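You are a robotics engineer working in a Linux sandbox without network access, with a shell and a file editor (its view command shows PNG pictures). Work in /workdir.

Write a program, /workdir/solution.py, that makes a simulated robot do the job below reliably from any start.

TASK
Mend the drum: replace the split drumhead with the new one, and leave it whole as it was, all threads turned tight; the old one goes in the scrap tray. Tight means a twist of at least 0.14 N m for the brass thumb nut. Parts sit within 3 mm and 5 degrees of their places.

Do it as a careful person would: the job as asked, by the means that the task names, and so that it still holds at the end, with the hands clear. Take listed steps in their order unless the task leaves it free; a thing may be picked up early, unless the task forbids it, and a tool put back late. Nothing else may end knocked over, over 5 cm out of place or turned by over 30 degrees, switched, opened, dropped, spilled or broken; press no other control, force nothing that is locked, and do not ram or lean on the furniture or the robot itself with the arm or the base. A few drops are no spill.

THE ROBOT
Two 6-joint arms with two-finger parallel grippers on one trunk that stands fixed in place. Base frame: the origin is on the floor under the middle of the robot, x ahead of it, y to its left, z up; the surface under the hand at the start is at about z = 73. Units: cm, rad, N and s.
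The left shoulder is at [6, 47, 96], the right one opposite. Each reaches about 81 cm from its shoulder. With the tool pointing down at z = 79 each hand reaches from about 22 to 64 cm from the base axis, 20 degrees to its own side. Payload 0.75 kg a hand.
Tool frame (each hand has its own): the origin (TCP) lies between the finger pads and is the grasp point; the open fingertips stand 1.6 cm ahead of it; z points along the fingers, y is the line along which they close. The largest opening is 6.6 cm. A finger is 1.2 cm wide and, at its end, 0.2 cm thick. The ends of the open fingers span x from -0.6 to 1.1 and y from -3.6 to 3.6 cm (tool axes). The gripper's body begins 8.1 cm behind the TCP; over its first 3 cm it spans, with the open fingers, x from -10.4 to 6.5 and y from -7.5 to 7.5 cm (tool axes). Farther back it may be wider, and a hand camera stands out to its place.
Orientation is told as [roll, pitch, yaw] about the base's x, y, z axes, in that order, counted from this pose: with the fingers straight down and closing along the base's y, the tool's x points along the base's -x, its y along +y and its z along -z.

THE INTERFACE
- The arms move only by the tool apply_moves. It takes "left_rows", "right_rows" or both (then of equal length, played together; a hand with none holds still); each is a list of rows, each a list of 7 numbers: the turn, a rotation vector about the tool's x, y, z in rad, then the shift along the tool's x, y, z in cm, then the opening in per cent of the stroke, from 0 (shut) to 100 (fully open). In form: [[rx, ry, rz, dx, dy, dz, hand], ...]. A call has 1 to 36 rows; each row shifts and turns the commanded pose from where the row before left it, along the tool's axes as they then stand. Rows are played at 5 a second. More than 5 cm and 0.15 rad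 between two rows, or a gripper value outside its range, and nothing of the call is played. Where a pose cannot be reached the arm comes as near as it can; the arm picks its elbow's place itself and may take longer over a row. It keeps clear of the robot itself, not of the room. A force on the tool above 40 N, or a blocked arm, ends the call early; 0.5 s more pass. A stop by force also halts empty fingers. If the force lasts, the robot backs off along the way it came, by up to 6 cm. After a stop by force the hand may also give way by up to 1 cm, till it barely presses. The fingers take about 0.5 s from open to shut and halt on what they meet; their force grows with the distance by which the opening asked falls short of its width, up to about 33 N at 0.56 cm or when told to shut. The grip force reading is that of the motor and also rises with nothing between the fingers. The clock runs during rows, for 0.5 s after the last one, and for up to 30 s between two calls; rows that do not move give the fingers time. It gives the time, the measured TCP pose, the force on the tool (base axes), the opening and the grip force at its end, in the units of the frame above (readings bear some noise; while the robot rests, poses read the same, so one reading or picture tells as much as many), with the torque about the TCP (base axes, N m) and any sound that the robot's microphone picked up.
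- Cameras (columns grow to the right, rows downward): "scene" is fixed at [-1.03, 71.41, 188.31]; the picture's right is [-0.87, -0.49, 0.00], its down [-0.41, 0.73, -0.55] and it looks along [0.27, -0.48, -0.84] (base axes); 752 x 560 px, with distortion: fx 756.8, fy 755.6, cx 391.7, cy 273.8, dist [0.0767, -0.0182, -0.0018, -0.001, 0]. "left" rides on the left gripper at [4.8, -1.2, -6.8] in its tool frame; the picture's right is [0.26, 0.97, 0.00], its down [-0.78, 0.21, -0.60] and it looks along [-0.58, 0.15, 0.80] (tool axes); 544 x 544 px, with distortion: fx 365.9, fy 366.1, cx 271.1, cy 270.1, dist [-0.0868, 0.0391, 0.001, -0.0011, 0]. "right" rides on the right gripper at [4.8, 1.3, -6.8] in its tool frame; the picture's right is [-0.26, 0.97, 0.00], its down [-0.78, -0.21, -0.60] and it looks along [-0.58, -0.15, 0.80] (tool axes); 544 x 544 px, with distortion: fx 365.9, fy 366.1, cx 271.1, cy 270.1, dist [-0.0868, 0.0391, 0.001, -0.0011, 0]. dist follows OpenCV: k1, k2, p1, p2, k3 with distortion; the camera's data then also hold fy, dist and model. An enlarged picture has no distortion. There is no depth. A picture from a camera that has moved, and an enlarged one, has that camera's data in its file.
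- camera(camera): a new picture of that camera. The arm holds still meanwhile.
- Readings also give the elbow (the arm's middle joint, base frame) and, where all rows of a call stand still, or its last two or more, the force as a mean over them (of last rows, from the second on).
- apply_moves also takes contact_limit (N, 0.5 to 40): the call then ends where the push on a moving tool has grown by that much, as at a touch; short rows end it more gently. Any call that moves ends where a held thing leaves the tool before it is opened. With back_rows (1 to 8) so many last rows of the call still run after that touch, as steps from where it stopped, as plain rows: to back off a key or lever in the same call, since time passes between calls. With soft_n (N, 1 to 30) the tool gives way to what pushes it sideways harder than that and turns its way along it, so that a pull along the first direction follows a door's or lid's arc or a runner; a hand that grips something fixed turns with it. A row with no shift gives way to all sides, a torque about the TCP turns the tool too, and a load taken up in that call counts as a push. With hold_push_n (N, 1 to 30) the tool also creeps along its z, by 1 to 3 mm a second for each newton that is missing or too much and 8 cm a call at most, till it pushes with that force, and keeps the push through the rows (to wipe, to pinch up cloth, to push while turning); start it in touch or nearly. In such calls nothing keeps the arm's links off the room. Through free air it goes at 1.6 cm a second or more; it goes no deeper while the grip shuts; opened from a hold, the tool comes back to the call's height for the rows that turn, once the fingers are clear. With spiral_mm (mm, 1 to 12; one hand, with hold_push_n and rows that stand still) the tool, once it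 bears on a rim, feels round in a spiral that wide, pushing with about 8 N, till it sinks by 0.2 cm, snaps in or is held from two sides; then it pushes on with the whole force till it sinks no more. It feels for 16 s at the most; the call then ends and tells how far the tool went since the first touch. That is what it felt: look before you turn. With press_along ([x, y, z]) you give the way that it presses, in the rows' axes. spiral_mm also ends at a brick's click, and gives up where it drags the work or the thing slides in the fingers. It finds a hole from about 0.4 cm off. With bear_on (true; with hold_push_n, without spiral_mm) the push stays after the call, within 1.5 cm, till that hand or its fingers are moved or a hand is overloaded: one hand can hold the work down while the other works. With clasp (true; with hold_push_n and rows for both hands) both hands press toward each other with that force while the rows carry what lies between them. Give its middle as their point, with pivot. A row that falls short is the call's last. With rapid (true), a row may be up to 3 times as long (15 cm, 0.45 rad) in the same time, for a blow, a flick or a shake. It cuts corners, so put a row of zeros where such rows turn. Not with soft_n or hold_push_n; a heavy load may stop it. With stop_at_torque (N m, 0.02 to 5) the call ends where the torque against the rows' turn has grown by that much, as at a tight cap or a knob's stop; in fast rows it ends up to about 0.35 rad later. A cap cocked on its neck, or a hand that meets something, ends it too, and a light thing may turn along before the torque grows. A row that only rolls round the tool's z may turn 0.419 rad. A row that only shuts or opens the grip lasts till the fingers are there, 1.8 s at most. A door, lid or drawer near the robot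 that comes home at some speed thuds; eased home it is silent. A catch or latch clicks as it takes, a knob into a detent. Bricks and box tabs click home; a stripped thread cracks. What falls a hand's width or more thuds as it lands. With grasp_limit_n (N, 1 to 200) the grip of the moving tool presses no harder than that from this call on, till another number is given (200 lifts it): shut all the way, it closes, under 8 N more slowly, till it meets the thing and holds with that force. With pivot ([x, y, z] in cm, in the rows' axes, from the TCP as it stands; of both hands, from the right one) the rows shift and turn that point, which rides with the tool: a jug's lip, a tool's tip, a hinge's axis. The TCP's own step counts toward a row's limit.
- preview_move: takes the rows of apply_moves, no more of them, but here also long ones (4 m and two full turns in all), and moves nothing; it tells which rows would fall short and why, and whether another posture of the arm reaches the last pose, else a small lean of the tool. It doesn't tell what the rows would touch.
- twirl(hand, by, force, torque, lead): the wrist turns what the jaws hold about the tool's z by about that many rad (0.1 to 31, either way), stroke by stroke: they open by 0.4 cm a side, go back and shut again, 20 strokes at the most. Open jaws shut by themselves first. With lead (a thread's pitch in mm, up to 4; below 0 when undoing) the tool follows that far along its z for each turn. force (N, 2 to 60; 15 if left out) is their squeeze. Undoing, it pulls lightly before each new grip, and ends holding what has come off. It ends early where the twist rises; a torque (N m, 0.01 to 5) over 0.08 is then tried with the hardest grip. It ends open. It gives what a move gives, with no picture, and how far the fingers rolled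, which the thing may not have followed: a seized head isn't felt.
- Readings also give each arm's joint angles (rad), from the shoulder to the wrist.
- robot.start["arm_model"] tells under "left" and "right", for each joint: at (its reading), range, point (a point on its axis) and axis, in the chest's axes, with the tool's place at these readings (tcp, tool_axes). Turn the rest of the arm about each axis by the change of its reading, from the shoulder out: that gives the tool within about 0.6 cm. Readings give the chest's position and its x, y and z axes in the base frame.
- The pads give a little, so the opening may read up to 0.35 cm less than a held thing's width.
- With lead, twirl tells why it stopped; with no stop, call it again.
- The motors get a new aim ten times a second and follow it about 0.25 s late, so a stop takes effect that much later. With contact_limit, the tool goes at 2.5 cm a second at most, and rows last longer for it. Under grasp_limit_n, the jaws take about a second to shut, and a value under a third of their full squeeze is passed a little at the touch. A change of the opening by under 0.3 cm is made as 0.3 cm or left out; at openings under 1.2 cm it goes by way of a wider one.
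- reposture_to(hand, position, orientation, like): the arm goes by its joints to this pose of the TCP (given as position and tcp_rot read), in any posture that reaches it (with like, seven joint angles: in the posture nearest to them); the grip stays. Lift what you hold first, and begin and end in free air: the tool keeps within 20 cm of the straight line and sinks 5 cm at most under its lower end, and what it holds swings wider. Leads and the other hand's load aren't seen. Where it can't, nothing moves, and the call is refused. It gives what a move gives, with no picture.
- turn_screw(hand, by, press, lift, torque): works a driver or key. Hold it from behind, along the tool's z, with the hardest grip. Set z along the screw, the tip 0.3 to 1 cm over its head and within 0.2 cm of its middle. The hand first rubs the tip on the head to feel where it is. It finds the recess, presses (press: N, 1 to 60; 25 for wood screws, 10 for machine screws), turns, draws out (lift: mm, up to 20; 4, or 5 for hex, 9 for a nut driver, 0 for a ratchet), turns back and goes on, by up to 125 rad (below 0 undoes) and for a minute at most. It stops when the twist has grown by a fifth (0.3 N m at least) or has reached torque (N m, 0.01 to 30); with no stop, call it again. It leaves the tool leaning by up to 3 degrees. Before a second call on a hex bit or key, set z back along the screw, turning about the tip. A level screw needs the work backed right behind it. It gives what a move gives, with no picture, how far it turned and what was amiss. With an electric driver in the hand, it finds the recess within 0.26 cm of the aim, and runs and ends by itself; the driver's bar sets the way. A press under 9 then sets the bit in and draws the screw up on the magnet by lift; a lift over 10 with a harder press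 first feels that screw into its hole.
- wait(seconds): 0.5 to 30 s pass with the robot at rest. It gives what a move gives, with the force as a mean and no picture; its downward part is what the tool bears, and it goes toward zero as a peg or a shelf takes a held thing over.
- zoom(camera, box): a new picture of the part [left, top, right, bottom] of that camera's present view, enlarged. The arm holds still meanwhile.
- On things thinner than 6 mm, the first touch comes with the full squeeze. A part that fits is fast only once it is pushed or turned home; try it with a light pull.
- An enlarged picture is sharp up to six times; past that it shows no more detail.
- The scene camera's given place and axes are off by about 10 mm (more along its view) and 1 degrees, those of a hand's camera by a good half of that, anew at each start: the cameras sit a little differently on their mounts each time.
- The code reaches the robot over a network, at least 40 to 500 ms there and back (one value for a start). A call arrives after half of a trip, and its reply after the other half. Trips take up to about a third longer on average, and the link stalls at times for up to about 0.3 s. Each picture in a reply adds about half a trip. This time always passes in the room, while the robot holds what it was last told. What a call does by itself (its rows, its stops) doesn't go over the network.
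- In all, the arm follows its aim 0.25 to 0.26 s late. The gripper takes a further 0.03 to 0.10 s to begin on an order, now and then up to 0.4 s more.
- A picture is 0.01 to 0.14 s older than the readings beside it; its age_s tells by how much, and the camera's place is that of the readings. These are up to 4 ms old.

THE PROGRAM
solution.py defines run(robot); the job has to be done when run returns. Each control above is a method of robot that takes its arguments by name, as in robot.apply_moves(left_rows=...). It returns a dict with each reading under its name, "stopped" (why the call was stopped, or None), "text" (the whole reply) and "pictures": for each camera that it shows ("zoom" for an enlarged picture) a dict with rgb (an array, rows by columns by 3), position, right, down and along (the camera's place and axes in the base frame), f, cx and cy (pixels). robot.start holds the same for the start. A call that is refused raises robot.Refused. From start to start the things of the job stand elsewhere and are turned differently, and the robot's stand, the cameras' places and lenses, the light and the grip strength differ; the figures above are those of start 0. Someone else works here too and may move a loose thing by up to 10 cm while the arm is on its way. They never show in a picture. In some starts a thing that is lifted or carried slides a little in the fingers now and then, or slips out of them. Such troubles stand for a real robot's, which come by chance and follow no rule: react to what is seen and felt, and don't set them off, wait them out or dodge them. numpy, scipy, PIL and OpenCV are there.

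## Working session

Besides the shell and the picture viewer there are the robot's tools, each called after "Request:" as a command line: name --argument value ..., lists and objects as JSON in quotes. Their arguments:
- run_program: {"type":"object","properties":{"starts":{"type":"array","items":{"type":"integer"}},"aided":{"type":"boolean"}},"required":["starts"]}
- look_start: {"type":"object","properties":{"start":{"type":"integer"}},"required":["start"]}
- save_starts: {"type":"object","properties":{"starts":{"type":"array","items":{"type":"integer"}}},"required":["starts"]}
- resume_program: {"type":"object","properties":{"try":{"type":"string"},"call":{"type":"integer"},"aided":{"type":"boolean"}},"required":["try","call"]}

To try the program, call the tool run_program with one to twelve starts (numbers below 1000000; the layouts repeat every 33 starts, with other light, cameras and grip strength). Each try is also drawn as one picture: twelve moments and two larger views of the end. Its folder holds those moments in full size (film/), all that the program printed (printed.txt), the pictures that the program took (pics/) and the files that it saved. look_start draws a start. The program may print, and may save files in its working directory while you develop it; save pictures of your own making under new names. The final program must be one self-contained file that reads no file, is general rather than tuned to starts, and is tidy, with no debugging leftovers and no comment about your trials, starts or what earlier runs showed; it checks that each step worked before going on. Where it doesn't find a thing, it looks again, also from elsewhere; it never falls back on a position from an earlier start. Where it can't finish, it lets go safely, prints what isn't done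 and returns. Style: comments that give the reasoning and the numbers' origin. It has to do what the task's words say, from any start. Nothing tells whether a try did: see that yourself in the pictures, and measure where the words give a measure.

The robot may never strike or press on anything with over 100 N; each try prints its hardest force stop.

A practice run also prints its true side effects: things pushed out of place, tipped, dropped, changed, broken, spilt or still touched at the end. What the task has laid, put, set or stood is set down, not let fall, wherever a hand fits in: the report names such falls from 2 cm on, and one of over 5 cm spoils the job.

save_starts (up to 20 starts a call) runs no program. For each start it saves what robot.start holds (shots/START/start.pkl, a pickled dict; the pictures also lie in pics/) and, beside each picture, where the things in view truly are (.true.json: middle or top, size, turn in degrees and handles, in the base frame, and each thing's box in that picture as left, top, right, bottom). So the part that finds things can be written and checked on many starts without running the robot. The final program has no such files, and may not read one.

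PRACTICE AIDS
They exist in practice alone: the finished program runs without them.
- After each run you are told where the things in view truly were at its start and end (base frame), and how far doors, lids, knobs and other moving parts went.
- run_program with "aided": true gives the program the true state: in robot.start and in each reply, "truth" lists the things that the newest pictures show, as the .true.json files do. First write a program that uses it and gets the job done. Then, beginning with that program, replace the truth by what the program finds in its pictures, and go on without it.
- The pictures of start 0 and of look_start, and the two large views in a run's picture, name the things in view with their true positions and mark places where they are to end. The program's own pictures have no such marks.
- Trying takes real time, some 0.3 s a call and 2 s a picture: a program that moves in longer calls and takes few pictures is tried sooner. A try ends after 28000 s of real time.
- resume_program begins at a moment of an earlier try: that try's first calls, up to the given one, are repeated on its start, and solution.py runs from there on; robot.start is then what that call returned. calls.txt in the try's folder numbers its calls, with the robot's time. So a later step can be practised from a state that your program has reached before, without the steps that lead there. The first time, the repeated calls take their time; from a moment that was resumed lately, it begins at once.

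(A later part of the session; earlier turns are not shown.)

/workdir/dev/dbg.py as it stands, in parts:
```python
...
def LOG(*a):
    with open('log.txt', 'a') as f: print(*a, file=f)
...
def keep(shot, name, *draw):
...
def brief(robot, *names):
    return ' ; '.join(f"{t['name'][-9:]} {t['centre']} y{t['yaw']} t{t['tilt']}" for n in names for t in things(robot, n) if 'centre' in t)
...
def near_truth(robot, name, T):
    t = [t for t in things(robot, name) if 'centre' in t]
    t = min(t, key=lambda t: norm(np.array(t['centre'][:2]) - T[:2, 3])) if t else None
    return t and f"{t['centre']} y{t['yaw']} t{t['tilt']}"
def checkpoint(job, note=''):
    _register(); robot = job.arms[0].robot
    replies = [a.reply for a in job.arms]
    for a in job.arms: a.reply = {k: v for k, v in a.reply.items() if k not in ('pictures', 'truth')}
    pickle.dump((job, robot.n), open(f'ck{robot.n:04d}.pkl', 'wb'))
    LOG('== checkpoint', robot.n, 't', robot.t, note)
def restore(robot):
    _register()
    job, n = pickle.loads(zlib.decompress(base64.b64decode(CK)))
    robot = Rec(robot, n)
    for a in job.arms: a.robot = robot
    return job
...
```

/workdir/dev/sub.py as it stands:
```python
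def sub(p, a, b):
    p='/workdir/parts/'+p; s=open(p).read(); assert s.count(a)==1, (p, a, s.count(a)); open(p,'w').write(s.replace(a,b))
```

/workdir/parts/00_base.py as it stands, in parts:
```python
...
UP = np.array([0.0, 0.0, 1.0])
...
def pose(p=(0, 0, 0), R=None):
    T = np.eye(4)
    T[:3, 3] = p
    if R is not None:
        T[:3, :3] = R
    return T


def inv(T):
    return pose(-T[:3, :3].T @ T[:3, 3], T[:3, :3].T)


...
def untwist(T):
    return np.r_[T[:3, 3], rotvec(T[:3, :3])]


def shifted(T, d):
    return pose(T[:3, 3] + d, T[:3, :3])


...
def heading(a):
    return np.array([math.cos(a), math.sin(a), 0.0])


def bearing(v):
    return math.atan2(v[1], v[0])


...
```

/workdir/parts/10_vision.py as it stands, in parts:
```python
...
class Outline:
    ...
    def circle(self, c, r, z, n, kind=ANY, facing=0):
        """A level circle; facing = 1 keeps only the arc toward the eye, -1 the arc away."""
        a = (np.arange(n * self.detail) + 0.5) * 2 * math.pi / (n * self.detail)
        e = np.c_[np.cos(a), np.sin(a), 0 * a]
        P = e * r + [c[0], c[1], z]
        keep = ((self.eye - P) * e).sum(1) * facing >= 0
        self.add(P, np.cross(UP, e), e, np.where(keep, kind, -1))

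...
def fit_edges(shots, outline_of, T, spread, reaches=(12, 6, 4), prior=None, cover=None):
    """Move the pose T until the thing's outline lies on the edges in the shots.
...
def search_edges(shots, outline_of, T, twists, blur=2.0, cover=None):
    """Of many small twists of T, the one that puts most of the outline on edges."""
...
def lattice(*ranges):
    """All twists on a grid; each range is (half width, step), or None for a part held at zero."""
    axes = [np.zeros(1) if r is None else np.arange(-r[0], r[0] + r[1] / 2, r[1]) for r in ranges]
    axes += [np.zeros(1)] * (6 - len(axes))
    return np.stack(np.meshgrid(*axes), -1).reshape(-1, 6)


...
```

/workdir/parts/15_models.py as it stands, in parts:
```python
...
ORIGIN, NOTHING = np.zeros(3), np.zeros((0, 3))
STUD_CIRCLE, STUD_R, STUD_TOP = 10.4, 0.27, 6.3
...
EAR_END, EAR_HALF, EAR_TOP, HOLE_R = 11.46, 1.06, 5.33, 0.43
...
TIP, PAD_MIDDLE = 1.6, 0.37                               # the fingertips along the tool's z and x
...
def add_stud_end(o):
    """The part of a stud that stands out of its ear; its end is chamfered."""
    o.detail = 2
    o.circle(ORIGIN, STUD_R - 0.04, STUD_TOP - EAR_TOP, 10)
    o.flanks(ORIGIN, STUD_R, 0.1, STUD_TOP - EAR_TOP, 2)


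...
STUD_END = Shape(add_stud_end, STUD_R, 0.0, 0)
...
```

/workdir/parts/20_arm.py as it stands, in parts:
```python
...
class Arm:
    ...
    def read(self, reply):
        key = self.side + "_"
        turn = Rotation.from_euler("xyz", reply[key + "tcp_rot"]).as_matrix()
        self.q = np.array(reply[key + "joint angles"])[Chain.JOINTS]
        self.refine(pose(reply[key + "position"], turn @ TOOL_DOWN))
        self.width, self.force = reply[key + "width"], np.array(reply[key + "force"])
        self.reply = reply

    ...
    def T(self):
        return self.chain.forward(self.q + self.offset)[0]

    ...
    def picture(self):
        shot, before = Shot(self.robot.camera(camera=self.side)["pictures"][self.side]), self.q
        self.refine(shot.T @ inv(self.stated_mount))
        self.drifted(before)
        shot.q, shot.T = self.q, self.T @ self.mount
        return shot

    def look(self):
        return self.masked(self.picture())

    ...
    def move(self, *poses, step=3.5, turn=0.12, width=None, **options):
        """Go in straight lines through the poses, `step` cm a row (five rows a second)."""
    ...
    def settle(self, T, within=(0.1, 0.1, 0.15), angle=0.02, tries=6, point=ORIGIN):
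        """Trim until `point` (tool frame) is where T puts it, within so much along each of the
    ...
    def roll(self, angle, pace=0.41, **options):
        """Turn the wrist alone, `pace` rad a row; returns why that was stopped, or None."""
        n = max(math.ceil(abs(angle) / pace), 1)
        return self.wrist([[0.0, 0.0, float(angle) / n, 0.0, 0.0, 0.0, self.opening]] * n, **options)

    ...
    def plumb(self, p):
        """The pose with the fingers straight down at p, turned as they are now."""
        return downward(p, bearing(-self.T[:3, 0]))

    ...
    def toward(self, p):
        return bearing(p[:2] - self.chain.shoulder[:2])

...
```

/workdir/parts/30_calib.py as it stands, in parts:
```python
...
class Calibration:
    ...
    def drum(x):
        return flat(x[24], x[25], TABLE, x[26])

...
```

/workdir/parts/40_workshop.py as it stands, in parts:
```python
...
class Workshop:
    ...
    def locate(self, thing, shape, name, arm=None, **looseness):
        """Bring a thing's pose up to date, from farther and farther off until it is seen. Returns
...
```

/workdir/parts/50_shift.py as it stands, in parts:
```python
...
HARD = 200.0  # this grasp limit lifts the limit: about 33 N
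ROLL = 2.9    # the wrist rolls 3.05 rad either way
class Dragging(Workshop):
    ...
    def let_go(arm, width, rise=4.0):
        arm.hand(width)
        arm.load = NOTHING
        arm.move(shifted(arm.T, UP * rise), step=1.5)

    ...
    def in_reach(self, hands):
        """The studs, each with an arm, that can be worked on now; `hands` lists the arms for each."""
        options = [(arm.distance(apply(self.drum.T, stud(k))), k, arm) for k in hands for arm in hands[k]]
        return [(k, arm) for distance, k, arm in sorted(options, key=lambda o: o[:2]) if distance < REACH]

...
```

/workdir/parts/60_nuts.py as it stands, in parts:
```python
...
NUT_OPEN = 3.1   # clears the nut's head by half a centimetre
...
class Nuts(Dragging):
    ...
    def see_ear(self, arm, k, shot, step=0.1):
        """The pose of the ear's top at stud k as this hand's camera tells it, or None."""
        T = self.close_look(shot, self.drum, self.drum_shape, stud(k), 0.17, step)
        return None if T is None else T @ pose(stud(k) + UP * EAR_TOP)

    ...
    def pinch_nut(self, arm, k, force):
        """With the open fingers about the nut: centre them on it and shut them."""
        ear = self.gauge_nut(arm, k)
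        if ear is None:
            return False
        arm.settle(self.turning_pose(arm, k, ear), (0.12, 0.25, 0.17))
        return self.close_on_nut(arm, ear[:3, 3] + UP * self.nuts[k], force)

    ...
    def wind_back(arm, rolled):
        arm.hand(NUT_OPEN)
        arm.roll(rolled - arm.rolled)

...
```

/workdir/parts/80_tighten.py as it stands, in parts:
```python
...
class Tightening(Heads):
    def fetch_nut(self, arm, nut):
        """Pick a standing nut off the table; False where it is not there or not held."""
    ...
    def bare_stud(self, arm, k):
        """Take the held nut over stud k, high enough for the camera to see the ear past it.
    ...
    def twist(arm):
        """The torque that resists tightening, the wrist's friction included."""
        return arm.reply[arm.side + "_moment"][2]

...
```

```bash
cd /workdir && cat parts/75_heads.py parts/80_tighten.py; cat dev/dbg.py dev/e10.py dev/e21.py dev/e22.py dev/show.sh dev/build.py
```

```text
# ---------------------------------------------------------------- the drumheads
# A head is too wide for the jaws, so it is taken from the side, between its ring's foot and its
# skin. Poses here are told in a level frame under the head, with x along the hand's way in.

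DIP = 0.61      # the hand's slope on its way in: its rail then clears nuts and tray by a centimetre
ALIGNED = 0.09  # once squeezed, the head turns until the hand slopes this much against it
SAGGED = -0.1   # and this much where its far side hangs free
TILT = 0.21     # a head slopes this much as it leaves the shell or meets it
EDGE_OPEN = 3.9
EDGE_FORCE = 13
HEAD_CORNERS = np.array([heading(a) * RING_R + UP * RING_FOOT for a in np.arange(12) * math.pi / 6])


def sideways(r, z, dip, side, width):
    """The tool pose with the lower fingertip r short of the middle, at height z."""
    along, x = rot([0, dip, 0])[:, 0], np.array([0.0, side, 0.0])
    middle = np.array([-r, 0, z]) + rot([0, dip, 0])[:, 2] * width / 2
    return pose(middle - TIP * along - PAD_MIDDLE * x, np.c_[x, np.cross(along, x), along])


def edge_grip(dip, side, depth):
    """The tool pose with the lower pad under the ring by `depth` and the upper tip on the skin."""
    width = (SKIN - RING_FOOT + depth * math.sin(dip)) / math.cos(dip)
    return sideways(RING_R - depth * math.cos(dip), RING_FOOT - depth * math.sin(dip), dip, side, width)


def tilted(angle, r, z):
    """A head raised at its near side, about a level line r beyond its middle and at height z."""
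    return pose([r, 0, z], rot([0, angle, 0])) @ pose([-r, 0, -z])


def holds_head(arm):
    return 0.9 < arm.width < 3.0


def lifting_way(side, depth, support):
    """Over the start, the start, the grip, then up: the head pivots on its support's far rim
    while the hand levels out, so that the ring does not bind on the shell."""
    G = edge_grip(DIP, side, depth)
    start = shifted(G, [-2.8 - depth, 0, 0])
    rising = [tilted(TILT * t, support, SHELL_TOP) @ edge_grip(DIP + t * t * (ALIGNED - DIP), side, depth)
              for t in (0.35, 0.7, 1.0)]
    return [shifted(start, UP * 6), start, G, *rising, shifted(rising[-1], UP * 5)]


def tray_way(side, depth):
    """Over the tray, down till the far edge is on its floor, then the open hand lowers the near
    edge, steep enough for the tray's rim, and draws out."""
    floor = pose([1.0, 0, TRAY_FLOOR - RING_FOOT])
    G = floor @ tilted(0.45, RING_R, RING_FOOT) @ edge_grip(ALIGNED, side, depth)
    low = [sideways(r, z, dip, side, 3.0) for r, z, dip in ((5.9, 4.2, 0.7), (6.6, 1.9, 0.82), (8.2, 3.0, 0.82))]
    return [shifted(G, UP * 6), shifted(G, UP * 0.8), G, *low, shifted(low[-1], UP * 7)]


def seating_way(side, depth):
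    """Over the shell, the far ring down beyond its rim and drawn back against it; then the open
    hand draws its lower fingertip out over the near rim, and the ring slides down off it."""
    G = tilted(TILT, SHELL_R, SHELL_TOP) @ edge_grip(ALIGNED, side, depth)
    low = [sideways(r, z, dip, side, 4.6) for r, z, dip in ((7.4, 6.15, 0.36), (8.6, 6.0, 0.5), (11.5, 6.0, 0.55))]
    return [shifted(G, [1.3, 0, 6.5]), shifted(G, [1.3, 0, 4.0]), shifted(G, [1.1, 0, 0]),
            shifted(G, [-0.1, 0, 0]), *low, shifted(low[-1], UP * 7)]


class Heads(Hoops):

    def way_in(self, arm, base, way, between_studs, target):
        """The frame, turned about `base`, in which this arm can go the way with the most room;
        returns that room (at most 2.5 cm, less a cost for awkward postures) and the frame."""
        if between_studs:  # the fingers pass between two studs within 0.2 rad of the middle
            yaws = np.add.outer((np.arange(6) + 0.5) * math.pi / 3, (-0.2, -0.1, 0, 0.1, 0.2)).ravel()
        else:
            yaws = np.arange(0, 2 * math.pi, 0.13)
        options = []
        for yaw in yaws:
            frame = base @ flat(0, 0, 0, yaw)
            across = abs(wrap(bearing(frame[:3, 0]) - arm.toward(base[:3, 3])))
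            poses = [frame @ T for T in way]
            room = min(2.5, *(self.bench.clearance(apply(T, GRIPPER)) for T in poses))
            wrist = arm.distance(apply(poses[2], -UP * 20))
            if room > 0.3 and wrist < REACH + 3:
                options.append((room - 0.8 * abs(across - 0.9) - 0.02 * wrist, yaw, frame, poses))
        for score, _, frame, poses in sorted(options, reverse=True):
            if arm.through(poses) is not None:
                return score, frame
        return -np.inf, None

    def plan_carry(self, source, goal, lifting, laying):
        """The arm, the side its camera is on, and the frames for taking a head and laying it down."""
        options = []
        for arm in self.arms:
            for side in (1, -1):
                a, A = self.way_in(arm, source.T, lifting(side), source is self.drum, source)
                b, B = self.way_in(arm, goal.T, laying(side), goal is self.drum, goal) if A is not None else (a, A)
                LOG('plan', arm.side, side, a, b)  #dbg
                options.append((a + b, len(options), arm, side, A, B))
        if max(options)[0] == -np.inf:
            raise Trouble("there is no room for the hand beside a drumhead")
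        return max(options)[2:]

    def lift_head(self, arm, thing, shape, frame, way):
        """Take a head by its edge and lift it; False where it was not there or is not held."""
        yaw = bearing(frame[:3, 0])
        self.go(arm, arm.through([frame @ T for T in way]), EDGE_OPEN)
        arm.move(frame @ way[1], step=1.5)
        T = self.close_look(arm.look(), thing, shape, step=0.15, tilt=0.015, rise=0.5)
        if T is None:
            arm.move(frame @ way[0])
            return False
        # Tilt errors of this view grow with distance, so go by where it shows the near edge.
        edge = apply(T, (rot(-UP * bearing(T[:3, 0])) @ heading(yaw)) * -RING_R + UP * RING_FOOT)
        frame = flat(*(edge + heading(yaw) * RING_R - UP * RING_FOOT), yaw)
        arm.settle(frame @ way[1], (0.5, 0.25, 0.5), tries=2)
        arm.move(frame @ way[2], step=0.6)
        arm.settle(frame @ way[2], (0.3, 0.2, 0.12), point=UP * TIP)
        arm.hand(0, EDGE_FORCE)
        LOG('edge', arm.width, untwist(inv(frame @ way[2]) @ arm.T), brief(arm.robot, 'head', 'shell')); keep(arm.look(), 'edge')  #dbg
        arm.move(*[frame @ T for T in way[3:6]], step=0.5, turn=0.05)
        keep(arm.look(), 'edge'); LOG('raised', arm.width, untwist(inv(frame @ way[5]) @ arm.T), brief(arm.robot, 'head', 'shell'))  #dbg
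        arm.move(frame @ way[6], step=0.8)
        keep(arm.look(), 'edge'); LOG('lifted', arm.width, brief(arm.robot, 'head', 'shell', 'rest'))  #dbg
        if not holds_head(arm):
            arm.hand(EDGE_OPEN)
        return holds_head(arm) and arm.opening == 0

    def scrap_old_head(self):
        depth = 0.7  # the lower fingertip then stops 2 mm short of the shell
        self.locate(self.tray, TRAY, "tray")
        self.locate(self.drum, self.drum_shape, "drum")
        arm, side, A, B = self.plan_carry(self.drum, self.tray, lambda s: lifting_way(s, depth, SHELL_R),
                                          lambda s: tray_way(s, depth))
        LOG('old head', arm.side, side, bearing(A[:3, 0]), bearing(B[:3, 0]))  #dbg
        if not self.lift_head(arm, self.drum, self.drum_shape, A, lifting_way(side, depth, SHELL_R)):
            raise Trouble("the old head could not be lifted")
        self.head_on, arm.load = False, apply(inv(edge_grip(SAGGED, side, depth)), HEAD_CORNERS)
        way = [B @ T for T in tray_way(side, depth)]
        self.go(arm, arm.through(way), pace=0.6)
        arm.move(way[1], step=1.0)
        arm.move(way[2], step=0.3)
        keep(arm.look(), 'edge'); LOG('in tray', arm.width, brief(arm.robot, 'split'))  #dbg
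        arm.hand(3.0)
        arm.load = NOTHING
        for T in way[3:6]:
            arm.move(T, step=0.5, turn=0.05)
            keep(arm.look(), 'edge'); LOG('lower', untwist(inv(T) @ arm.T), brief(arm.robot, 'split', 'tray'))  #dbg
        arm.move(way[6], step=1.5)

    def seat_new_head(self):
        depth = 1.2
        self.locate(self.new_head, HEAD, "new head")
        self.locate(self.drum, self.drum_shape, "drum")
        self.new_head.half = REST_R  # what stays behind
        arm, side, A, B = self.plan_carry(self.new_head, self.drum, lambda s: lifting_way(s, depth, REST_R),
                                          lambda s: seating_way(s, depth))
        LOG('new head', arm.side, side, bearing(A[:3, 0]), bearing(B[:3, 0]))  #dbg
        if not self.lift_head(arm, self.new_head, HEAD, A, lifting_way(side, depth, REST_R)):
            raise Trouble("the new head could not be lifted")
        grip = edge_grip(ALIGNED, side, depth)
        arm.load = apply(inv(edge_grip(SAGGED, side, depth)), HEAD_CORNERS)
        way = seating_way(side, depth)
        self.watch(arm, [B @ T for T in way])
        drum = match([self.other(arm).look()], self.drum_shape, self.drum.T)
        B = flat(*drum.T[:3, 3], bearing(B[:3, 0]))
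        self.go(arm, arm.through([B @ T for T in way]), pace=0.6, company=True)
        arm.move(B @ way[1], step=0.8)
        self.tmp = arm, side, B, depth; checkpoint(self, 'head over drum')  #dbg
        shot = self.watched(arm)
        fit = match([shot], HEAD, arm.T @ inv(grip), step=0.25, tilt=0.1, rise=1.0)
        keep(shot, 'whead', (HEAD, fit.T)); LOG('head seen', drum.share, fit.share, fit.count, untwist(grip @ inv(arm.T) @ fit.T), brief(arm.robot, 'new', 'shell'))  #dbg
        # The far side sags until the shell bears it: go by the near edge, and sideways by the middle.
        near = np.array([-RING_R, 0, RING_FOOT])
        seen, expected = inv(B) @ fit.T, inv(B) @ arm.T @ inv(grip)
        off = apply(seen, near) - apply(expected, near)
        off[1] = (apply(seen, UP * SKIN) - apply(expected, UP * SKIN))[1]
        way = [B @ shifted(T, -off if i < 4 else off * [0, -1, 0]) for i, T in enumerate(way)]
        LOG('off', off)  #dbg
        arm.settle(way[1], (0.2, 0.3, 0.3), 0.01, tries=3, point=apply(inv(grip), UP * SKIN))
        for i, T in enumerate(way[2:7]):
            if i == 2:
                arm.hand(3.0)
                arm.load = NOTHING
            arm.move(T, step=0.3, turn=0.04, width=4.6 if i >= 2 else None)
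            keep(self.watched(arm), 'seat'); LOG('seat', i, arm.width, untwist(inv(T) @ arm.T), brief(arm.robot, 'new', 'shell'))  #dbg
        arm.move(way[7], step=1.5)
        checkpoint(self, 'head laid')  #dbg
        self.centre_head()

    def centre_head(self):
        """A head that lies off the middle rides on the shell's rim and hangs low on the side where
        it juts out. Pushed in from there, it drops over the rim."""
        for _ in range(6):
            head = Thing(self.drum.T, RING_R, SKIN)
            T, shot = self.locate(head, HEAD, "new head", step=0.25, tilt=0.15, rise=1.0)
            middle = apply(T, UP * SKIN)
            LOG('centre', lean_of(T), middle, brief(self.arms[0].robot, 'new', 'shell'))  #dbg
            if lean_of(T) < 0.035 and middle[2] < TABLE + SKIN + 0.35:
                self.head_on = True
                return
            low = unit(T[:3, 2] * [1, 1, 0])
            guess = flat(*(middle - 0.7 * low)[:2], TABLE, bearing(self.drum.T[:3, 0]))
            shell = match_turned(shot, SHELL, guess, ORIGIN, 0.17, cover=(HEAD, T))
            keep(shot, 'shell', (SHELL, shell.T)); LOG('shell', shell.share, shell.count, shell.T[:3, 3], low)  #dbg
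            self.drum.T = levelled(shell.T, TABLE) if shell.share > 0.6 else guess
            self.push_head(T, low, np.clip((middle - self.drum.at) @ low, 0.3, 3.0) + 0.4)
        raise Trouble("the new head does not sit on the shell")

    def push_head(self, T, low, by):
        """Push the head at T in from the side `low` with the shut fingers, clear of the studs."""
        from_stud = wrap(bearing(low) - bearing(self.drum.T[:3, 0]), math.pi / 3)
        out = heading(bearing(low) - from_stud + math.copysign(max(abs(from_stud), 0.26), from_stud))
        tip = apply(T, UP * RING_FOOT + RING_R * unit(out @ T[:3, :3] * [1, 1, 0])) + 0.4 * out - 0.1 * UP
        for lean in (0.0, 0.15, 0.3, 0.45, 0.6):
            for arm in sorted(self.arms, key=lambda a: a.distance(tip)):
                R = rot(np.cross(heading(arm.toward(tip)), UP) * lean) @ downward(tip, bearing(-out))[:3, :3]
                G = pose(tip - R[:, 2] * TIP, R)
                way = [shifted(G, d) for d in (low * 0.9 + UP * 5, low * 0.9, -low * by, low * 0.9 + UP * 5)]
                q = arm.through(way)
                if q is not None:
                    self.go(arm, q, 0.0)
                    arm.move(way[1], step=1.0)
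                    arm.settle(way[1], (0.3, 0.3, 0.2), tries=2)
                    arm.move(way[2], step=0.25, touching=True)
                    LOG('push', arm.side, lean, by, untwist(inv(way[2]) @ arm.T), brief(arm.robot, 'new', 'shell'))  #dbg
                    arm.move(shifted(arm.T, low + 2 * UP), step=0.5)
                    arm.move(way[3], step=1.5)
                    return
        raise Trouble("the new head lies askew, out of reach")


# ---------------------------------------------------------------- the nuts, back on

RUN_FORCE = 10  # this grip slips on the knurl before the drum starts to turn on the table


class Tightening(Heads):

    def fetch_nut(self, arm, nut):
        """Pick a standing nut off the table; False where it is not there or not held."""
        def room(rolled):
            G = arm.upright(nut.at + UP * NUT_GRIP[2, 3], rolled)
            return min(self.bench.clearance(apply(G, GRIPPER)), 2.5) - 0.1 * abs(rolled)

        rolled = max(np.linspace(-2.4, 2.4, 7), key=room)
        self.go(arm, arm.posture(arm.upright(nut.at + UP * (NUT_GRIP[2, 3] + 3.5), rolled)), NUT_OPEN)
        if self.close_look(arm.look(), nut, NUT) is None:
            return False
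        G = arm.plumb(nut.at + UP * NUT_GRIP[2, 3])
        arm.move(shifted(G, UP * 1.8), step=1.0)
        arm.settle(shifted(G, UP * 1.8), (0.25, 0.25, 0.5), tries=3)
        arm.move(G, step=0.6)
        T = self.close_look(arm.look(), nut, NUT, step=0.06, rise=0.15)
        if T is not None:
            arm.settle(arm.plumb(T[:3, 3] + UP * NUT_GRIP[2, 3]) @ pose([-0.12, 0, 0]), (0.08, 0.15, 0.17))
            self.close_on_nut(arm, T[:3, 3], HARD)
        arm.move(shifted(arm.T, UP * 3), step=1.0)
        held = self.held_nut(arm, arm.picture())
        LOG('fetched', arm.width, near_truth(arm.robot, 'nut', arm.T))  #dbg
        if held:
            self.bench.things.remove(nut)
        return held

    def bare_stud(self, arm, k):
        """Take the held nut over stud k, high enough for the camera to see the ear past it.
        Returns the ear's middle, or None."""
        ear = self.drum.T @ flat(*stud(k)[:2], EAR_TOP, k * math.pi / 3)
        q = arm.posture(arm.upright(ear[:3, 3] + UP * (5.3 + TIP), -ROLL) @ pose([-0.6, 0, 0]))
        if q is None:
            return None
        self.go(arm, q)
        shot = arm.picture()
        if not self.held_nut(arm, shot):
            return None
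        fit = match([arm.masked(shot)], EAR, ear, tilt=0.002, rise=0.15, step=0.12)
        keep(shot, 'ear', (EAR, fit.T)); LOG('ear', round(fit.share, 2), fit.count, untwist(inv(ear) @ fit.T))  #dbg
        if fit.share < 0.65 or fit.count < 30:
            return None
        self.drum.T = shifted(self.drum.T, (fit.T - ear)[:3, 3] * [1, 1, 0])
        return fit.T[:3, 3]

    def start_nut(self, arm, k):
        """Set the held nut on stud k and give it its first turn; False where it did not go on."""
        ear = self.bare_stud(arm, k)
        if ear is None:
            return False
        G = arm.plumb(ear) @ pose(-arm.nut)
        arm.move(shifted(G, UP * 2.2), step=1.0)
        arm.move(shifted(G, UP * 1.3), step=0.3)
        arm.settle(shifted(G, UP * 1.3), (0.08, 0.08, 0.2), point=arm.nut)
        arm.picture(); LOG('over stud', arm.T[:3, 3] - G[:3, 3], arm.force, near_truth(arm.robot, 'nut', arm.T), brief(arm.robot, 'shell'))  #dbg
        arm.move(shifted(G, UP * (THREAD - 0.2)), step=0.2, touching=True)
        LOG('on stud', arm.T[:3, 3] - G[:3, 3], arm.force, near_truth(arm.robot, 'nut', arm.T))  #dbg
        if arm.T[2, 3] - G[2, 3] > THREAD + 0.25:
            return False
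        stopped = arm.roll(ROLL - arm.rolled, stop_at_torque=0.07)
        LOG('first turn', stopped, arm.T[:3, 3] - G[:3, 3], arm.force, near_truth(arm.robot, 'nut', arm.T))  #dbg
        self.nuts[k], arm.load = THREAD - PITCH, NOTHING
        self.wind_back(arm, -ROLL)
        return True

    @staticmethod
    def twist(arm):
        """The torque that resists tightening, the wrist's friction included."""
        return arm.reply[arm.side + "_moment"][2]

    def screw_down(self, arm, k):
        """Run the nut down and tighten it; False where it was not found as expected."""
        for _ in range(12):
            if not self.pinch_nut(arm, k, RUN_FORCE):
                return False
            lift = self.nuts[k]
            stopped = arm.roll(ROLL - arm.rolled, stop_at_torque=0.07)
            LOG('run', round(lift, 3), stopped, round(arm.rolled, 2), self.twist(arm), arm.width, brief(arm.robot, 'hoop'))  #dbg
            self.nuts[k] = max(0.0, lift - PITCH * (arm.rolled + ROLL) / (2 * math.pi))
            self.wind_back(arm, -ROLL)
            if lift < 0.15 and (stopped or lift < 0.03) and self.tighten(arm, k):
                return True
        return False

    def tighten(self, arm, k):
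        if not self.pinch_nut(arm, k, HARD):
            return False
        for _ in range(6):
            before = self.drum.T
            arm.roll(0.2)
            twist = self.twist(arm)
            seen = self.see_ear(arm, k, arm.look(), 0.06) is not None
            along = -bearing((inv(before) @ self.drum.T)[:3, 0])
            LOG('   tighten', twist, seen, round(along, 3), round(arm.rolled, 2), near_truth(arm.robot, 'nut', arm.T), brief(arm.robot, 'shell'))  #dbg
            if along > 0.1 or not seen:
                break
        arm.hand(NUT_OPEN)
        return True

    def put_nuts_on(self):
        loose = set(self.parked)
        while loose:
            hands = {k: [a for a in self.arms if k in self.nuts or a.distance(self.parked[k][1].at) < REACH]
                     for k in loose}
            if not self.in_reach(hands):
                self.bring_in_reach(hands)
                checkpoint(self, 'shifted')  #dbg
            k, arm = self.in_reach(hands)[0]
            LOG('#### nut on', k, arm.side)  #dbg
            if not self.fetch_nut(arm, self.parked[k][1]):
                raise Trouble("fetch")
            if not self.start_nut(arm, k):
                raise Trouble("start")
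            if not self.screw_down(arm, k):
                raise Trouble("screw")
            self.let_go(arm, NUT_OPEN)
            loose.remove(k)
            del self.parked[k]
            checkpoint(self, f'nut {k} on')  #dbg


import pickle, sys, time, os
np.set_printoptions(precision=3, suppress=True, linewidth=190)
class Rec:
    """Development wrapper: counts calls, keeps a log."""
    def __init__(s, robot, n=0):
        s._r, s.n, s.start, s.Refused = robot, n, robot.start, robot.Refused
        s.t = 0; s.truth = robot.start.get('truth')
    def __getattr__(s, name):
        f = getattr(s._r, name)
        def g(**k):
            r = f(**k); s.n += 1; s.t = r.get('time_s', s.t); s.truth = r.get('truth', s.truth)
            extra = [l for l in r['text'].split('\n') if not l.startswith(('time_s', 'left_', 'right_', 'chest', 'taken')) and 'joints allow' not in l and 'times; it' not in l]
            if r['stopped'] or extra: LOG('   call', s.n, name, '|', r['stopped'], '|', ' / '.join(extra))
            return r
        return g
    def __getstate__(s): return {}
    def __setstate__(s, d): pass
def LOG(*a):
    with open('log.txt', 'a') as f: print(*a, file=f)
NP = [0]
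def keep(shot, name, *draw):
    NP[0] += 1
    k = 1
    im = shot.rgb[:, :, ::-1].copy()
    for outline, T in draw:
        for u in edge_samples(shot, outline, T)[0]:
            im[int(round(u[1])), int(round(u[0]))] = (0, 255, 0)
    name = name.replace(' ', '')
    cv2.imwrite(f'k{NP[0]:03d}_{name}.jpg', im, [cv2.IMWRITE_JPEG_QUALITY, 93])
    d = {a: b for a, b in shot.__dict__.items() if a not in ('light', 'warmth', 'planes')}
    pickle.dump((d, [T for _, T in draw]), open(f'k{NP[0]:03d}_{name}.pkl', 'wb'))
    with open('log.txt', 'a') as f: f.write(f'[{NP[0]}] ')
def things(robot, name):
    return [t for t in (robot.truth or []) if name in t['name']]
def brief(robot, *names):
    return ' ; '.join(f"{t['name'][-9:]} {t['centre']} y{t['yaw']} t{t['tilt']}" for n in names for t in things(robot, n) if 'centre' in t)
import types, base64, zlib
def _register():
    m = types.ModuleType(__name__); m.__dict__.update(globals()); sys.modules[__name__] = m
def near_truth(robot, name, T):
    t = [t for t in things(robot, name) if 'centre' in t]
    t = min(t, key=lambda t: norm(np.array(t['centre'][:2]) - T[:2, 3])) if t else None
    return t and f"{t['centre']} y{t['yaw']} t{t['tilt']}"
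def checkpoint(job, note=''):
    _register(); robot = job.arms[0].robot
    replies = [a.reply for a in job.arms]
    for a in job.arms: a.reply = {k: v for k, v in a.reply.items() if k not in ('pictures', 'truth')}
    pickle.dump((job, robot.n), open(f'ck{robot.n:04d}.pkl', 'wb'))
    LOG('== checkpoint', robot.n, 't', robot.t, note)
def restore(robot):
    _register()
    job, n = pickle.loads(zlib.decompress(base64.b64decode(CK)))
    robot = Rec(robot, n)
    for a in job.arms: a.robot = robot
    return job
def TRIM(side, *a):
    with open('trim.txt', 'a') as f: print(side, *np.round(np.concatenate(a) * 1000, 2), file=f)
class Job(Nuts): pass
def run(robot):
    job = Job(Rec(robot))
    job.survey(); checkpoint(job, 'survey')
    job.take_nuts_off()
class Job(Tightening): pass
def run(robot):
    job = restore(robot); robot = job.arms[0].robot
    job.locate(job.drum, job.drum_shape, 'drum')
    job.put_nuts_on()
    job.shift_drum(job.drum_home.T)
class Job(Tightening): pass
def run(robot):
    job = restore(robot); robot = job.arms[0].robot
    job.locate(job.drum, job.drum_shape, 'drum')
    k, arm = 1, job.arms[1]
    assert job.fetch_nut(arm, job.parked[k][1])
    for d in ((0,0),(.2,0),(-.2,0),(0,.2),(0,-.2),(.3,0),(-.3,0),(0,.3),(0,-.3),(0,0),(0,0),(0,0)):
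        ear = job.bare_stud(arm, k)
        G = arm.plumb(ear) @ pose(-arm.nut); H = G @ pose([*d, 0])
        arm.move(shifted(H, UP * 2.2), step=1.0); arm.move(shifted(H, UP * 1.3), step=0.3)
        arm.settle(shifted(H, UP * 1.2), (0.08, 0.08, 0.15), point=arm.nut); a0 = untwist(inv(G) @ arm.T)[:3]
        arm.move(shifted(H, UP * .6), step=0.15, touching=True)
        a = untwist(inv(G) @ arm.T)[:3]
        arm.roll(2.5); b = (arm.T[:3, 3] - G[:3, 3]); arm.picture()
        LOG('TRY', d, a0, a, b, arm.force, near_truth(robot, 'nut', arm.T), brief(robot, 'shell'))
        if d == (0, 0) and b[2] < .8 and getattr(job, 'n', 0) > 8: break
        job.n = getattr(job, 'n', 0) + 1
        arm.roll(-ROLL - arm.rolled - .03); arm.move(shifted(arm.T, UP * 2), step=.3)
    job.nuts[k], arm.load = .55, NOTHING; job.wind_back(arm, -ROLL); checkpoint(job, 'started')
    while True:
        assert job.pinch_nut(arm, k, 25)
        if job.nuts[k] < 0.13: break
        arm.roll(ROLL - arm.rolled, stop_at_torque=0.07); job.nuts[k] -= 0.092
        job.wind_back(arm, -ROLL)
    for s in range(4):
        for i in range(11):
            arm.roll(0.5); t = job.twist(arm); before = job.drum.T
            job.see_ear(arm, k, arm.look(), 0.06)
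            along = -bearing((inv(before) @ job.drum.T)[:3, 0])
            LOG('   turn', s, i, t, round(along, 3), near_truth(robot, 'nut', arm.T), brief(robot, 'hoop', 'shell'))
            if along > 0.1: return job.let_go(arm, NUT_OPEN)
        job.wind_back(arm, -ROLL); job.nuts[k] -= .087
        assert job.pinch_nut(arm, k, HARD)
    job.let_go(arm, NUT_OPEN)
#!/bin/bash
# usage: show.sh run [extra grep -v pattern]
cut -c1-220 /workdir/runs/$1/log.txt | grep -v "^go\|settled${2:+\\|$2}" | sed 's/ drum hoop/ H/g; s/rum shell/S/g; s/ drumhead/D/g; s/  */ /g'
import sys,glob,base64,zlib,re
# usage: build.py [dev files...] [checkpoint.pkl]
src=''.join(open(f).read() for f in sorted(glob.glob('/workdir/parts/*.py')))
args=sys.argv[1:]
if args:
    ck=[a for a in args if a.endswith('.pkl')]
    src+=open('/workdir/dev/dbg.py').read()
    src+='\nCK = %r\n'%(base64.b64encode(zlib.compress(open(ck[0],'rb').read())) if ck else None)
    src+=''.join(open(a).read() for a in args if a.endswith('.py'))
else:
    src=''.join(l for l in src.splitlines(True) if not l.rstrip().endswith('#dbg'))
compile(src,'solution.py','exec')
open('/workdir/solution.py','w').write(src)
```

View /workdir/start0/pics/000_scene.png

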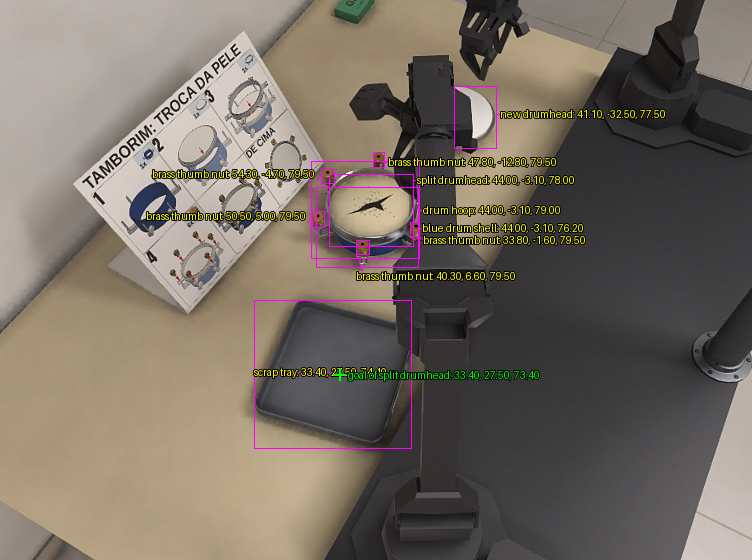

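```bash
cd /workdir && cat dev/t18.py | head -40; cat dev/sub.py; cat dev/lib.py; python3 - <<'E'
exec(open('/workdir/dev/sub.py').read())
sub('15_models.py', "o.circle(ORIGIN, STUD_R - 0.04, STUD_TOP - EAR_TOP, 10)", "o.circle(ORIGIN, STUD_R - 0.06, STUD_TOP - EAR_TOP, 10)")
sub('80_tighten.py', """(5.3 + TIP), -ROLL) @ pose([-0.6, 0, 0]))""", """(5.3 + TIP), -math.pi / 2) @ pose([-0.6, 0, 0]))""")
sub('80_tighten.py', """        self.drum.T = shifted(self.drum.T, (fit.T - ear)[:3, 3] * [1, 1, 0])
        return fit.T[:3, 3]
""", """        found = search_edges([shot], STUD_END, fit.T, lattice((0.2, 0.02), (0.2, 0.02)), blur=0.7)
        end = fit_edges([shot], STUD_END, found, [0.1, 0.1, 0.01, 0.002, 0.002, 1e-4], (2, 2))
        keep(shot, 'stud', (STUD_END, end.T)); LOG('stud', round(end.share, 2), end.count, untwist(inv(fit.T) @ end.T)[:3])  #dbg
        self.drum.T = shifted(self.drum.T, (fit.T - ear)[:3, 3] * [1, 1, 0])
        return (end if end.share > 0.6 else fit).T[:3, 3]
""")
E
cat > dev/e23.py <<'E'
class Job(Tightening): pass
def insert(job, arm, k):
    robot = arm.robot
    for attempt in range(5):
        ear = job.bare_stud(arm, k)
        G = arm.plumb(ear) @ pose(-arm.nut)
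        reach = heading(arm.toward(ear))
        arm.move(shifted(G, UP * 2.2), step=1.0); arm.move(shifted(G, UP * 1.4), step=0.3)
        arm.settle(shifted(G, UP * 1.25), (0.07, 0.07, 0.15), point=arm.nut); a0 = untwist(inv(G) @ arm.T)[:3]
        arm.move(shifted(G, UP * .55), step=0.15, touching=True)
        a = untwist(inv(G) @ arm.T)[:3]
        LOG('TRY', attempt, a0, a, arm.force, near_truth(robot, 'nut', arm.T), brief(robot, 'shell'))
        if -a[2] > .85:
            arm.move(*[shifted(G, UP * .55 + reach * d) for d in (.2, -.2, 0)], step=0.1, touching=True)
            a = untwist(inv(G) @ arm.T)[:3]
            LOG('  swept', a, arm.force, near_truth(robot, 'nut', arm.T), brief(robot, 'shell'))
        if -a[2] < .85: break
        arm.move(shifted(arm.T, UP * 2), step=.3)
    arm.roll(ROLL - arm.rolled); arm.picture()
    LOG('first turn', untwist(inv(G) @ arm.T)[:3], arm.force, near_truth(robot, 'nut', arm.T), brief(robot, 'shell'))
    job.nuts[k], arm.load = .55, NOTHING; job.wind_back(arm, -ROLL)
def run(robot):
    job = restore(robot); robot = job.arms[0].robot
    job.locate(job.drum, job.drum_shape, 'drum')
    hands = {k: [job.parked[k][0]] for k in job.parked}
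    k, arm = job.in_reach(hands)[0]
    LOG(k, arm.side, job.in_reach(hands), brief(robot, 'hoop', 'split', 'shell'))
    assert job.fetch_nut(arm, job.parked[k][1])
    insert(job, arm, k); job.tmp = k, arm
    checkpoint(job, 'started')
    while True:
        assert job.pinch_nut(arm, k, 25)
        if job.nuts[k] < 0.13: break
        arm.roll(ROLL - arm.rolled, stop_at_torque=0.07); job.nuts[k] -= 0.092
        job.wind_back(arm, -ROLL)
    checkpoint(job, 'low')
    for s in range(4):
        for i in range(11):
            arm.roll(0.5); t = job.twist(arm); before = job.drum.T
            job.see_ear(arm, k, arm.look(), 0.06)
            along = -bearing((inv(before) @ job.drum.T)[:3, 0])
            LOG('   turn', s, i, t, round(along, 3), near_truth(robot, 'nut', arm.T), brief(robot, 'hoop', 'shell'))
            if along > 0.1: return job.let_go(arm, NUT_OPEN)
        job.wind_back(arm, -ROLL); job.nuts[k] -= .087
        assert job.pinch_nut(arm, k, HARD)
    job.let_go(arm, NUT_OPEN)
E
python3 dev/build.py dev/e23.py runs/020_start11/ck0408.pkl; ls runs | tail -3
```

```text
exec(open('/workdir/dev/lib.py').read())
out=[]
for f in sys.argv[1:]:
    s,(T,*_)=load(f); 
    if '034' in f or '035' in f: s.hidden[:]=0
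    n=search_edges([s],STUD_END,T,lattice((.16,.02),(.16,.02)),blur=.7)
    b=fit_edges([s],STUD_END,n,[.1,.1,.01,.002,.002,1e-4],(2,2)); print(f[5:],round(b.share,2),b.count,untwist(inv(T)@b.T)[:2])
    c=s.pixels(T[:3,3]).astype(int); x0,y0=c[0]-25,c[1]-22
    im=cv2.resize(s.rgb[y0:y0+50,x0:x0+50,::-1],None,fx=6,fy=6,interpolation=cv2.INTER_CUBIC)
    for u in edge_samples(s,STUD_END,b.T)[0]: cv2.circle(im,tuple(int(v) for v in (u-[x0,y0]+.5)*6),1,(0,255,0),-1)
    out.append(im)
while len(out)%4: out.append(out[0]*0)
cv2.imwrite('/tmp/m.png',np.vstack([np.hstack(out[i:i+4]) for i in range(0,len(out),4)]))
def sub(p, a, b):
    p='/workdir/parts/'+p; s=open(p).read(); assert s.count(a)==1, (p, a, s.count(a)); open(p,'w').write(s.replace(a,b))
import glob,sys,pickle,json
exec(''.join(open(f).read() for f in sorted(glob.glob('/workdir/parts/*.py'))))
np.set_printoptions(precision=3, suppress=True, linewidth=190)
def start(s): return pickle.load(open(f'/workdir/shots/{s}/start.pkl','rb'))
def truth(s):
    out={}
    for f in glob.glob(f'/workdir/shots/{s}/pics/*.true.json'):
        t=json.load(open(f)); t=t['things'] if isinstance(t,dict) else t
        for o in t:
            if 'centre' in o and 'nut' not in o['name']: out[o['name']]=o
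    return out
def load(f):
    d,Ts=pickle.load(open(f,'rb'))
    s=Shot(dict(rgb=d['rgb'],f=1,cx=0,cy=0,right=[1,0,0],down=[0,1,0],along=[0,0,1],position=[0,0,0])); s.__dict__.update(d)
    return s,Ts
035_start11
036_start11
037_start11
```

Request:
resume_program --try "020_start11" --call 408 --aided true

```text
start 11: the program ran to its end; ended at 976 s after 87 calls; force stops 0; side effects: none; picture: runs/038_start11/film.png
truly, at the start (base frame, cm): blue drum shell middle [47.5, -3.8, 76.2], turned -132.0 degrees; drum hoop middle [47.5, -3.8, 79.0], turned -132.0 degrees; new drumhead middle [47.0, -32.1, 77.5], turned -92.0 degrees; brass thumb nut middle [45.4, -14.0, 79.5], turned -132.0 degrees; brass thumb nut middle [55.3, -10.8, 79.5], turned -132.0 degrees; brass thumb nut middle [57.4, -0.6, 79.5], turned -132.0 degrees; brass thumb nut middle [49.6, 6.3, 79.5], turned -132.0 degrees; brass thumb nut middle [39.8, 3.1, 79.5], turned -132.0 degrees; brass thumb nut middle [37.6, -7.1, 79.5], turned -132.0 degrees; split drumhead middle [47.5, -3.8, 78.0], turned -132.0 degrees; drum scrap top [55.7, 29.8, 73.4], turned -92.0 degrees
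truly, at the end (base frame, cm): blue drum shell middle [45.9, -3.3, 76.2], turned 3.0 degrees; drum hoop middle [46.1, -3.3, 78.9], turned 3.0 degrees; new drumhead middle [47.0, -32.1, 77.5], turned -92.0 degrees; brass thumb nut middle [43.1, 14.6, 74.2], turned 7.0 degrees; brass thumb nut middle [32.9, 10.2, 74.2], turned 85.0 degrees; brass thumb nut middle [37.3, -9.1, 79.5], turned 156.0 degrees; brass thumb nut middle [33.0, 4.1, 74.2], turned -41.0 degrees; brass thumb nut middle [32.6, -10.0, 74.2], turned -96.0 degrees; split drumhead middle [46.0, -3.3, 78.0], turned 3.0 degrees; drum scrap top [55.7, 29.8, 73.4], turned -92.0 degrees; drum leaflet middle [79.4, -10.2, 86.3], turned -100.0 degrees; scrap tray middle [55.7, 29.8, 74.4], turned -92.0 degrees
```

```bash
cd /workdir && dev/show.sh 038_start11 "close"
```

```text
[1] locate drum 0.93 274 [-0.188 -0.049 -0.088 -0.002 0.001 0.002]
1 right [(1, <<run_path>.Arm object at 0x7f699f6ade50>), (5, <<run_path>.Arm object at 0x7f699fcdd2b0>), (0, <<run_path>.Arm object at 0x7f699fcdd2b0>)] H [44.9, -0.6, 78.9] y13.0 t0 ; D [44.9, -0.6, 78.0
[4] held 0.77 108 [ 0.13 -0. 2.363] -> [0.158 0.04 2.288]
fetched 2.07 [35.6, -14.7, 77.0] y74.0 t0
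[5] held 0.74 108 [0.158 0.04 2.288] -> [0.153 0.04 2.283]
[6] ear 0.99 73 [-0.093 -0. -0.108 0. -0. 0.008]
[7] stud 0.93 28 [ 0.001 -0. 0. ]
TRY 0 [ 0.067 0.051 -1.255] [ 0.068 0.023 -0.803] [1.5 0.3 9.8] [37.4, -7.6, 80.1] y168.0 t0 S [45.0, -0.5, 76.2] y13.0 t0
first turn [ 0.009 -0.111 -0.713] [ 0.6 -0.6 8.8] [37.4, -7.6, 80.1] y-88.0 t0 S [45.0, -0.5, 76.2] y13.0 t0
== checkpoint 429 t 869.2 started
 nut 1 0.85 105 lift 0.552 in tool [0.211 0.007 2.084] [37.4, -7.6, 80.1] y-88.0 t0 [45.0, -0.5, 76.2] y13.0 t0
 nut 1 0.78 108 lift 0.451 in tool [-0.428 0.227 3.106] [37.5, -7.8, 80.0] y-59.0 t0 [45.0, -0.6, 76.2] y13.0 t0
 nut 1 0.89 107 lift 0.363 in tool [-0.209 -0.125 2.433] [37.5, -7.9, 79.9] y-32.0 t0 [45.1, -0.7, 76.2] y13.0 t0
 nut 1 0.81 107 lift 0.272 in tool [-0.082 0.064 2.942] [37.6, -8.0, 79.8] y-4.0 t0 [45.1, -0.8, 76.2] y14.0 t0
 nut 1 0.84 107 lift 0.185 in tool [ 0.088 -0.017 3.033] [37.6, -8.1, 79.7] y24.0 t0 [45.1, -0.9, 76.2] y14.0 t0
 nut 1 0.89 107 lift 0.096 in tool [-0.043 0.038 3.166] [37.5, -8.1, 79.6] y51.0 t0 [45.0, -0.9, 76.2] y14.0 t0
== checkpoint 471 t 951.9 low
 turn 0 0 0.0 -0.002 [37.5, -8.1, 79.6] y23.0 t0 H [45.0, -0.9, 78.9] y14.0 t0 ; S [45.0, -0.9, 76.2] y14.0 t0
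 turn 0 1 0.01 -0.006 [37.4, -8.1, 79.6] y-6.0 t0 H [45.0, -0.9, 78.9] y14.0 t0 ; S [45.0, -0.9, 76.2] y14.0 t0
 turn 0 2 0.08 0.004 [37.4, -8.1, 79.6] y-34.0 t0 H [45.0, -0.9, 78.9] y14.0 t0 ; S [45.0, -0.9, 76.2] y14.0 t0
 turn 0 3 0.08 0.003 [37.4, -8.1, 79.6] y-64.0 t0 H [45.0, -0.9, 78.9] y14.0 t0 ; S [45.0, -0.9, 76.2] y14.0 t0
 turn 0 4 0.05 0.002 [37.4, -8.1, 79.6] y-92.0 t0 H [45.0, -0.9, 78.9] y14.0 t0 ; S [45.0, -0.9, 76.2] y14.0 t0
 turn 0 5 0.05 -0.006 [37.4, -8.1, 79.6] y-121.0 t0 H [45.0, -0.9, 78.9] y14.0 t0 ; S [45.0, -0.9, 76.2] y14.0 t0
 turn 0 6 0.04 0.003 [37.4, -8.1, 79.5] y-149.0 t0 H [45.0, -1.0, 78.9] y14.0 t0 ; S [45.0, -0.9, 76.2] y14.0 t0
 turn 0 7 0.16 0.003 [37.5, -8.2, 79.5] y-177.0 t0 H [45.0, -1.0, 78.9] y14.0 t0 ; S [44.9, -1.0, 76.2] y14.0 t0
 turn 0 8 0.25 0.077 [37.2, -8.1, 79.5] y162.0 t0 H [45.2, -1.4, 78.9] y10.0 t0 ; S [45.2, -1.4, 76.2] y10.0 t0
 turn 0 9 -0.04 -0.009 [37.3, -8.6, 79.5] y163.0 t0 H [45.3, -1.9, 78.9] y10.0 t0 ; S [45.3, -2.0, 76.2] y10.0 t0
 turn 0 10 0.08 0.124 [36.9, -9.1, 79.5] y156.0 t0 H [45.7, -3.3, 78.9] y3.0 t0 ; S [45.7, -3.4, 76.2] y3.0 t0
```

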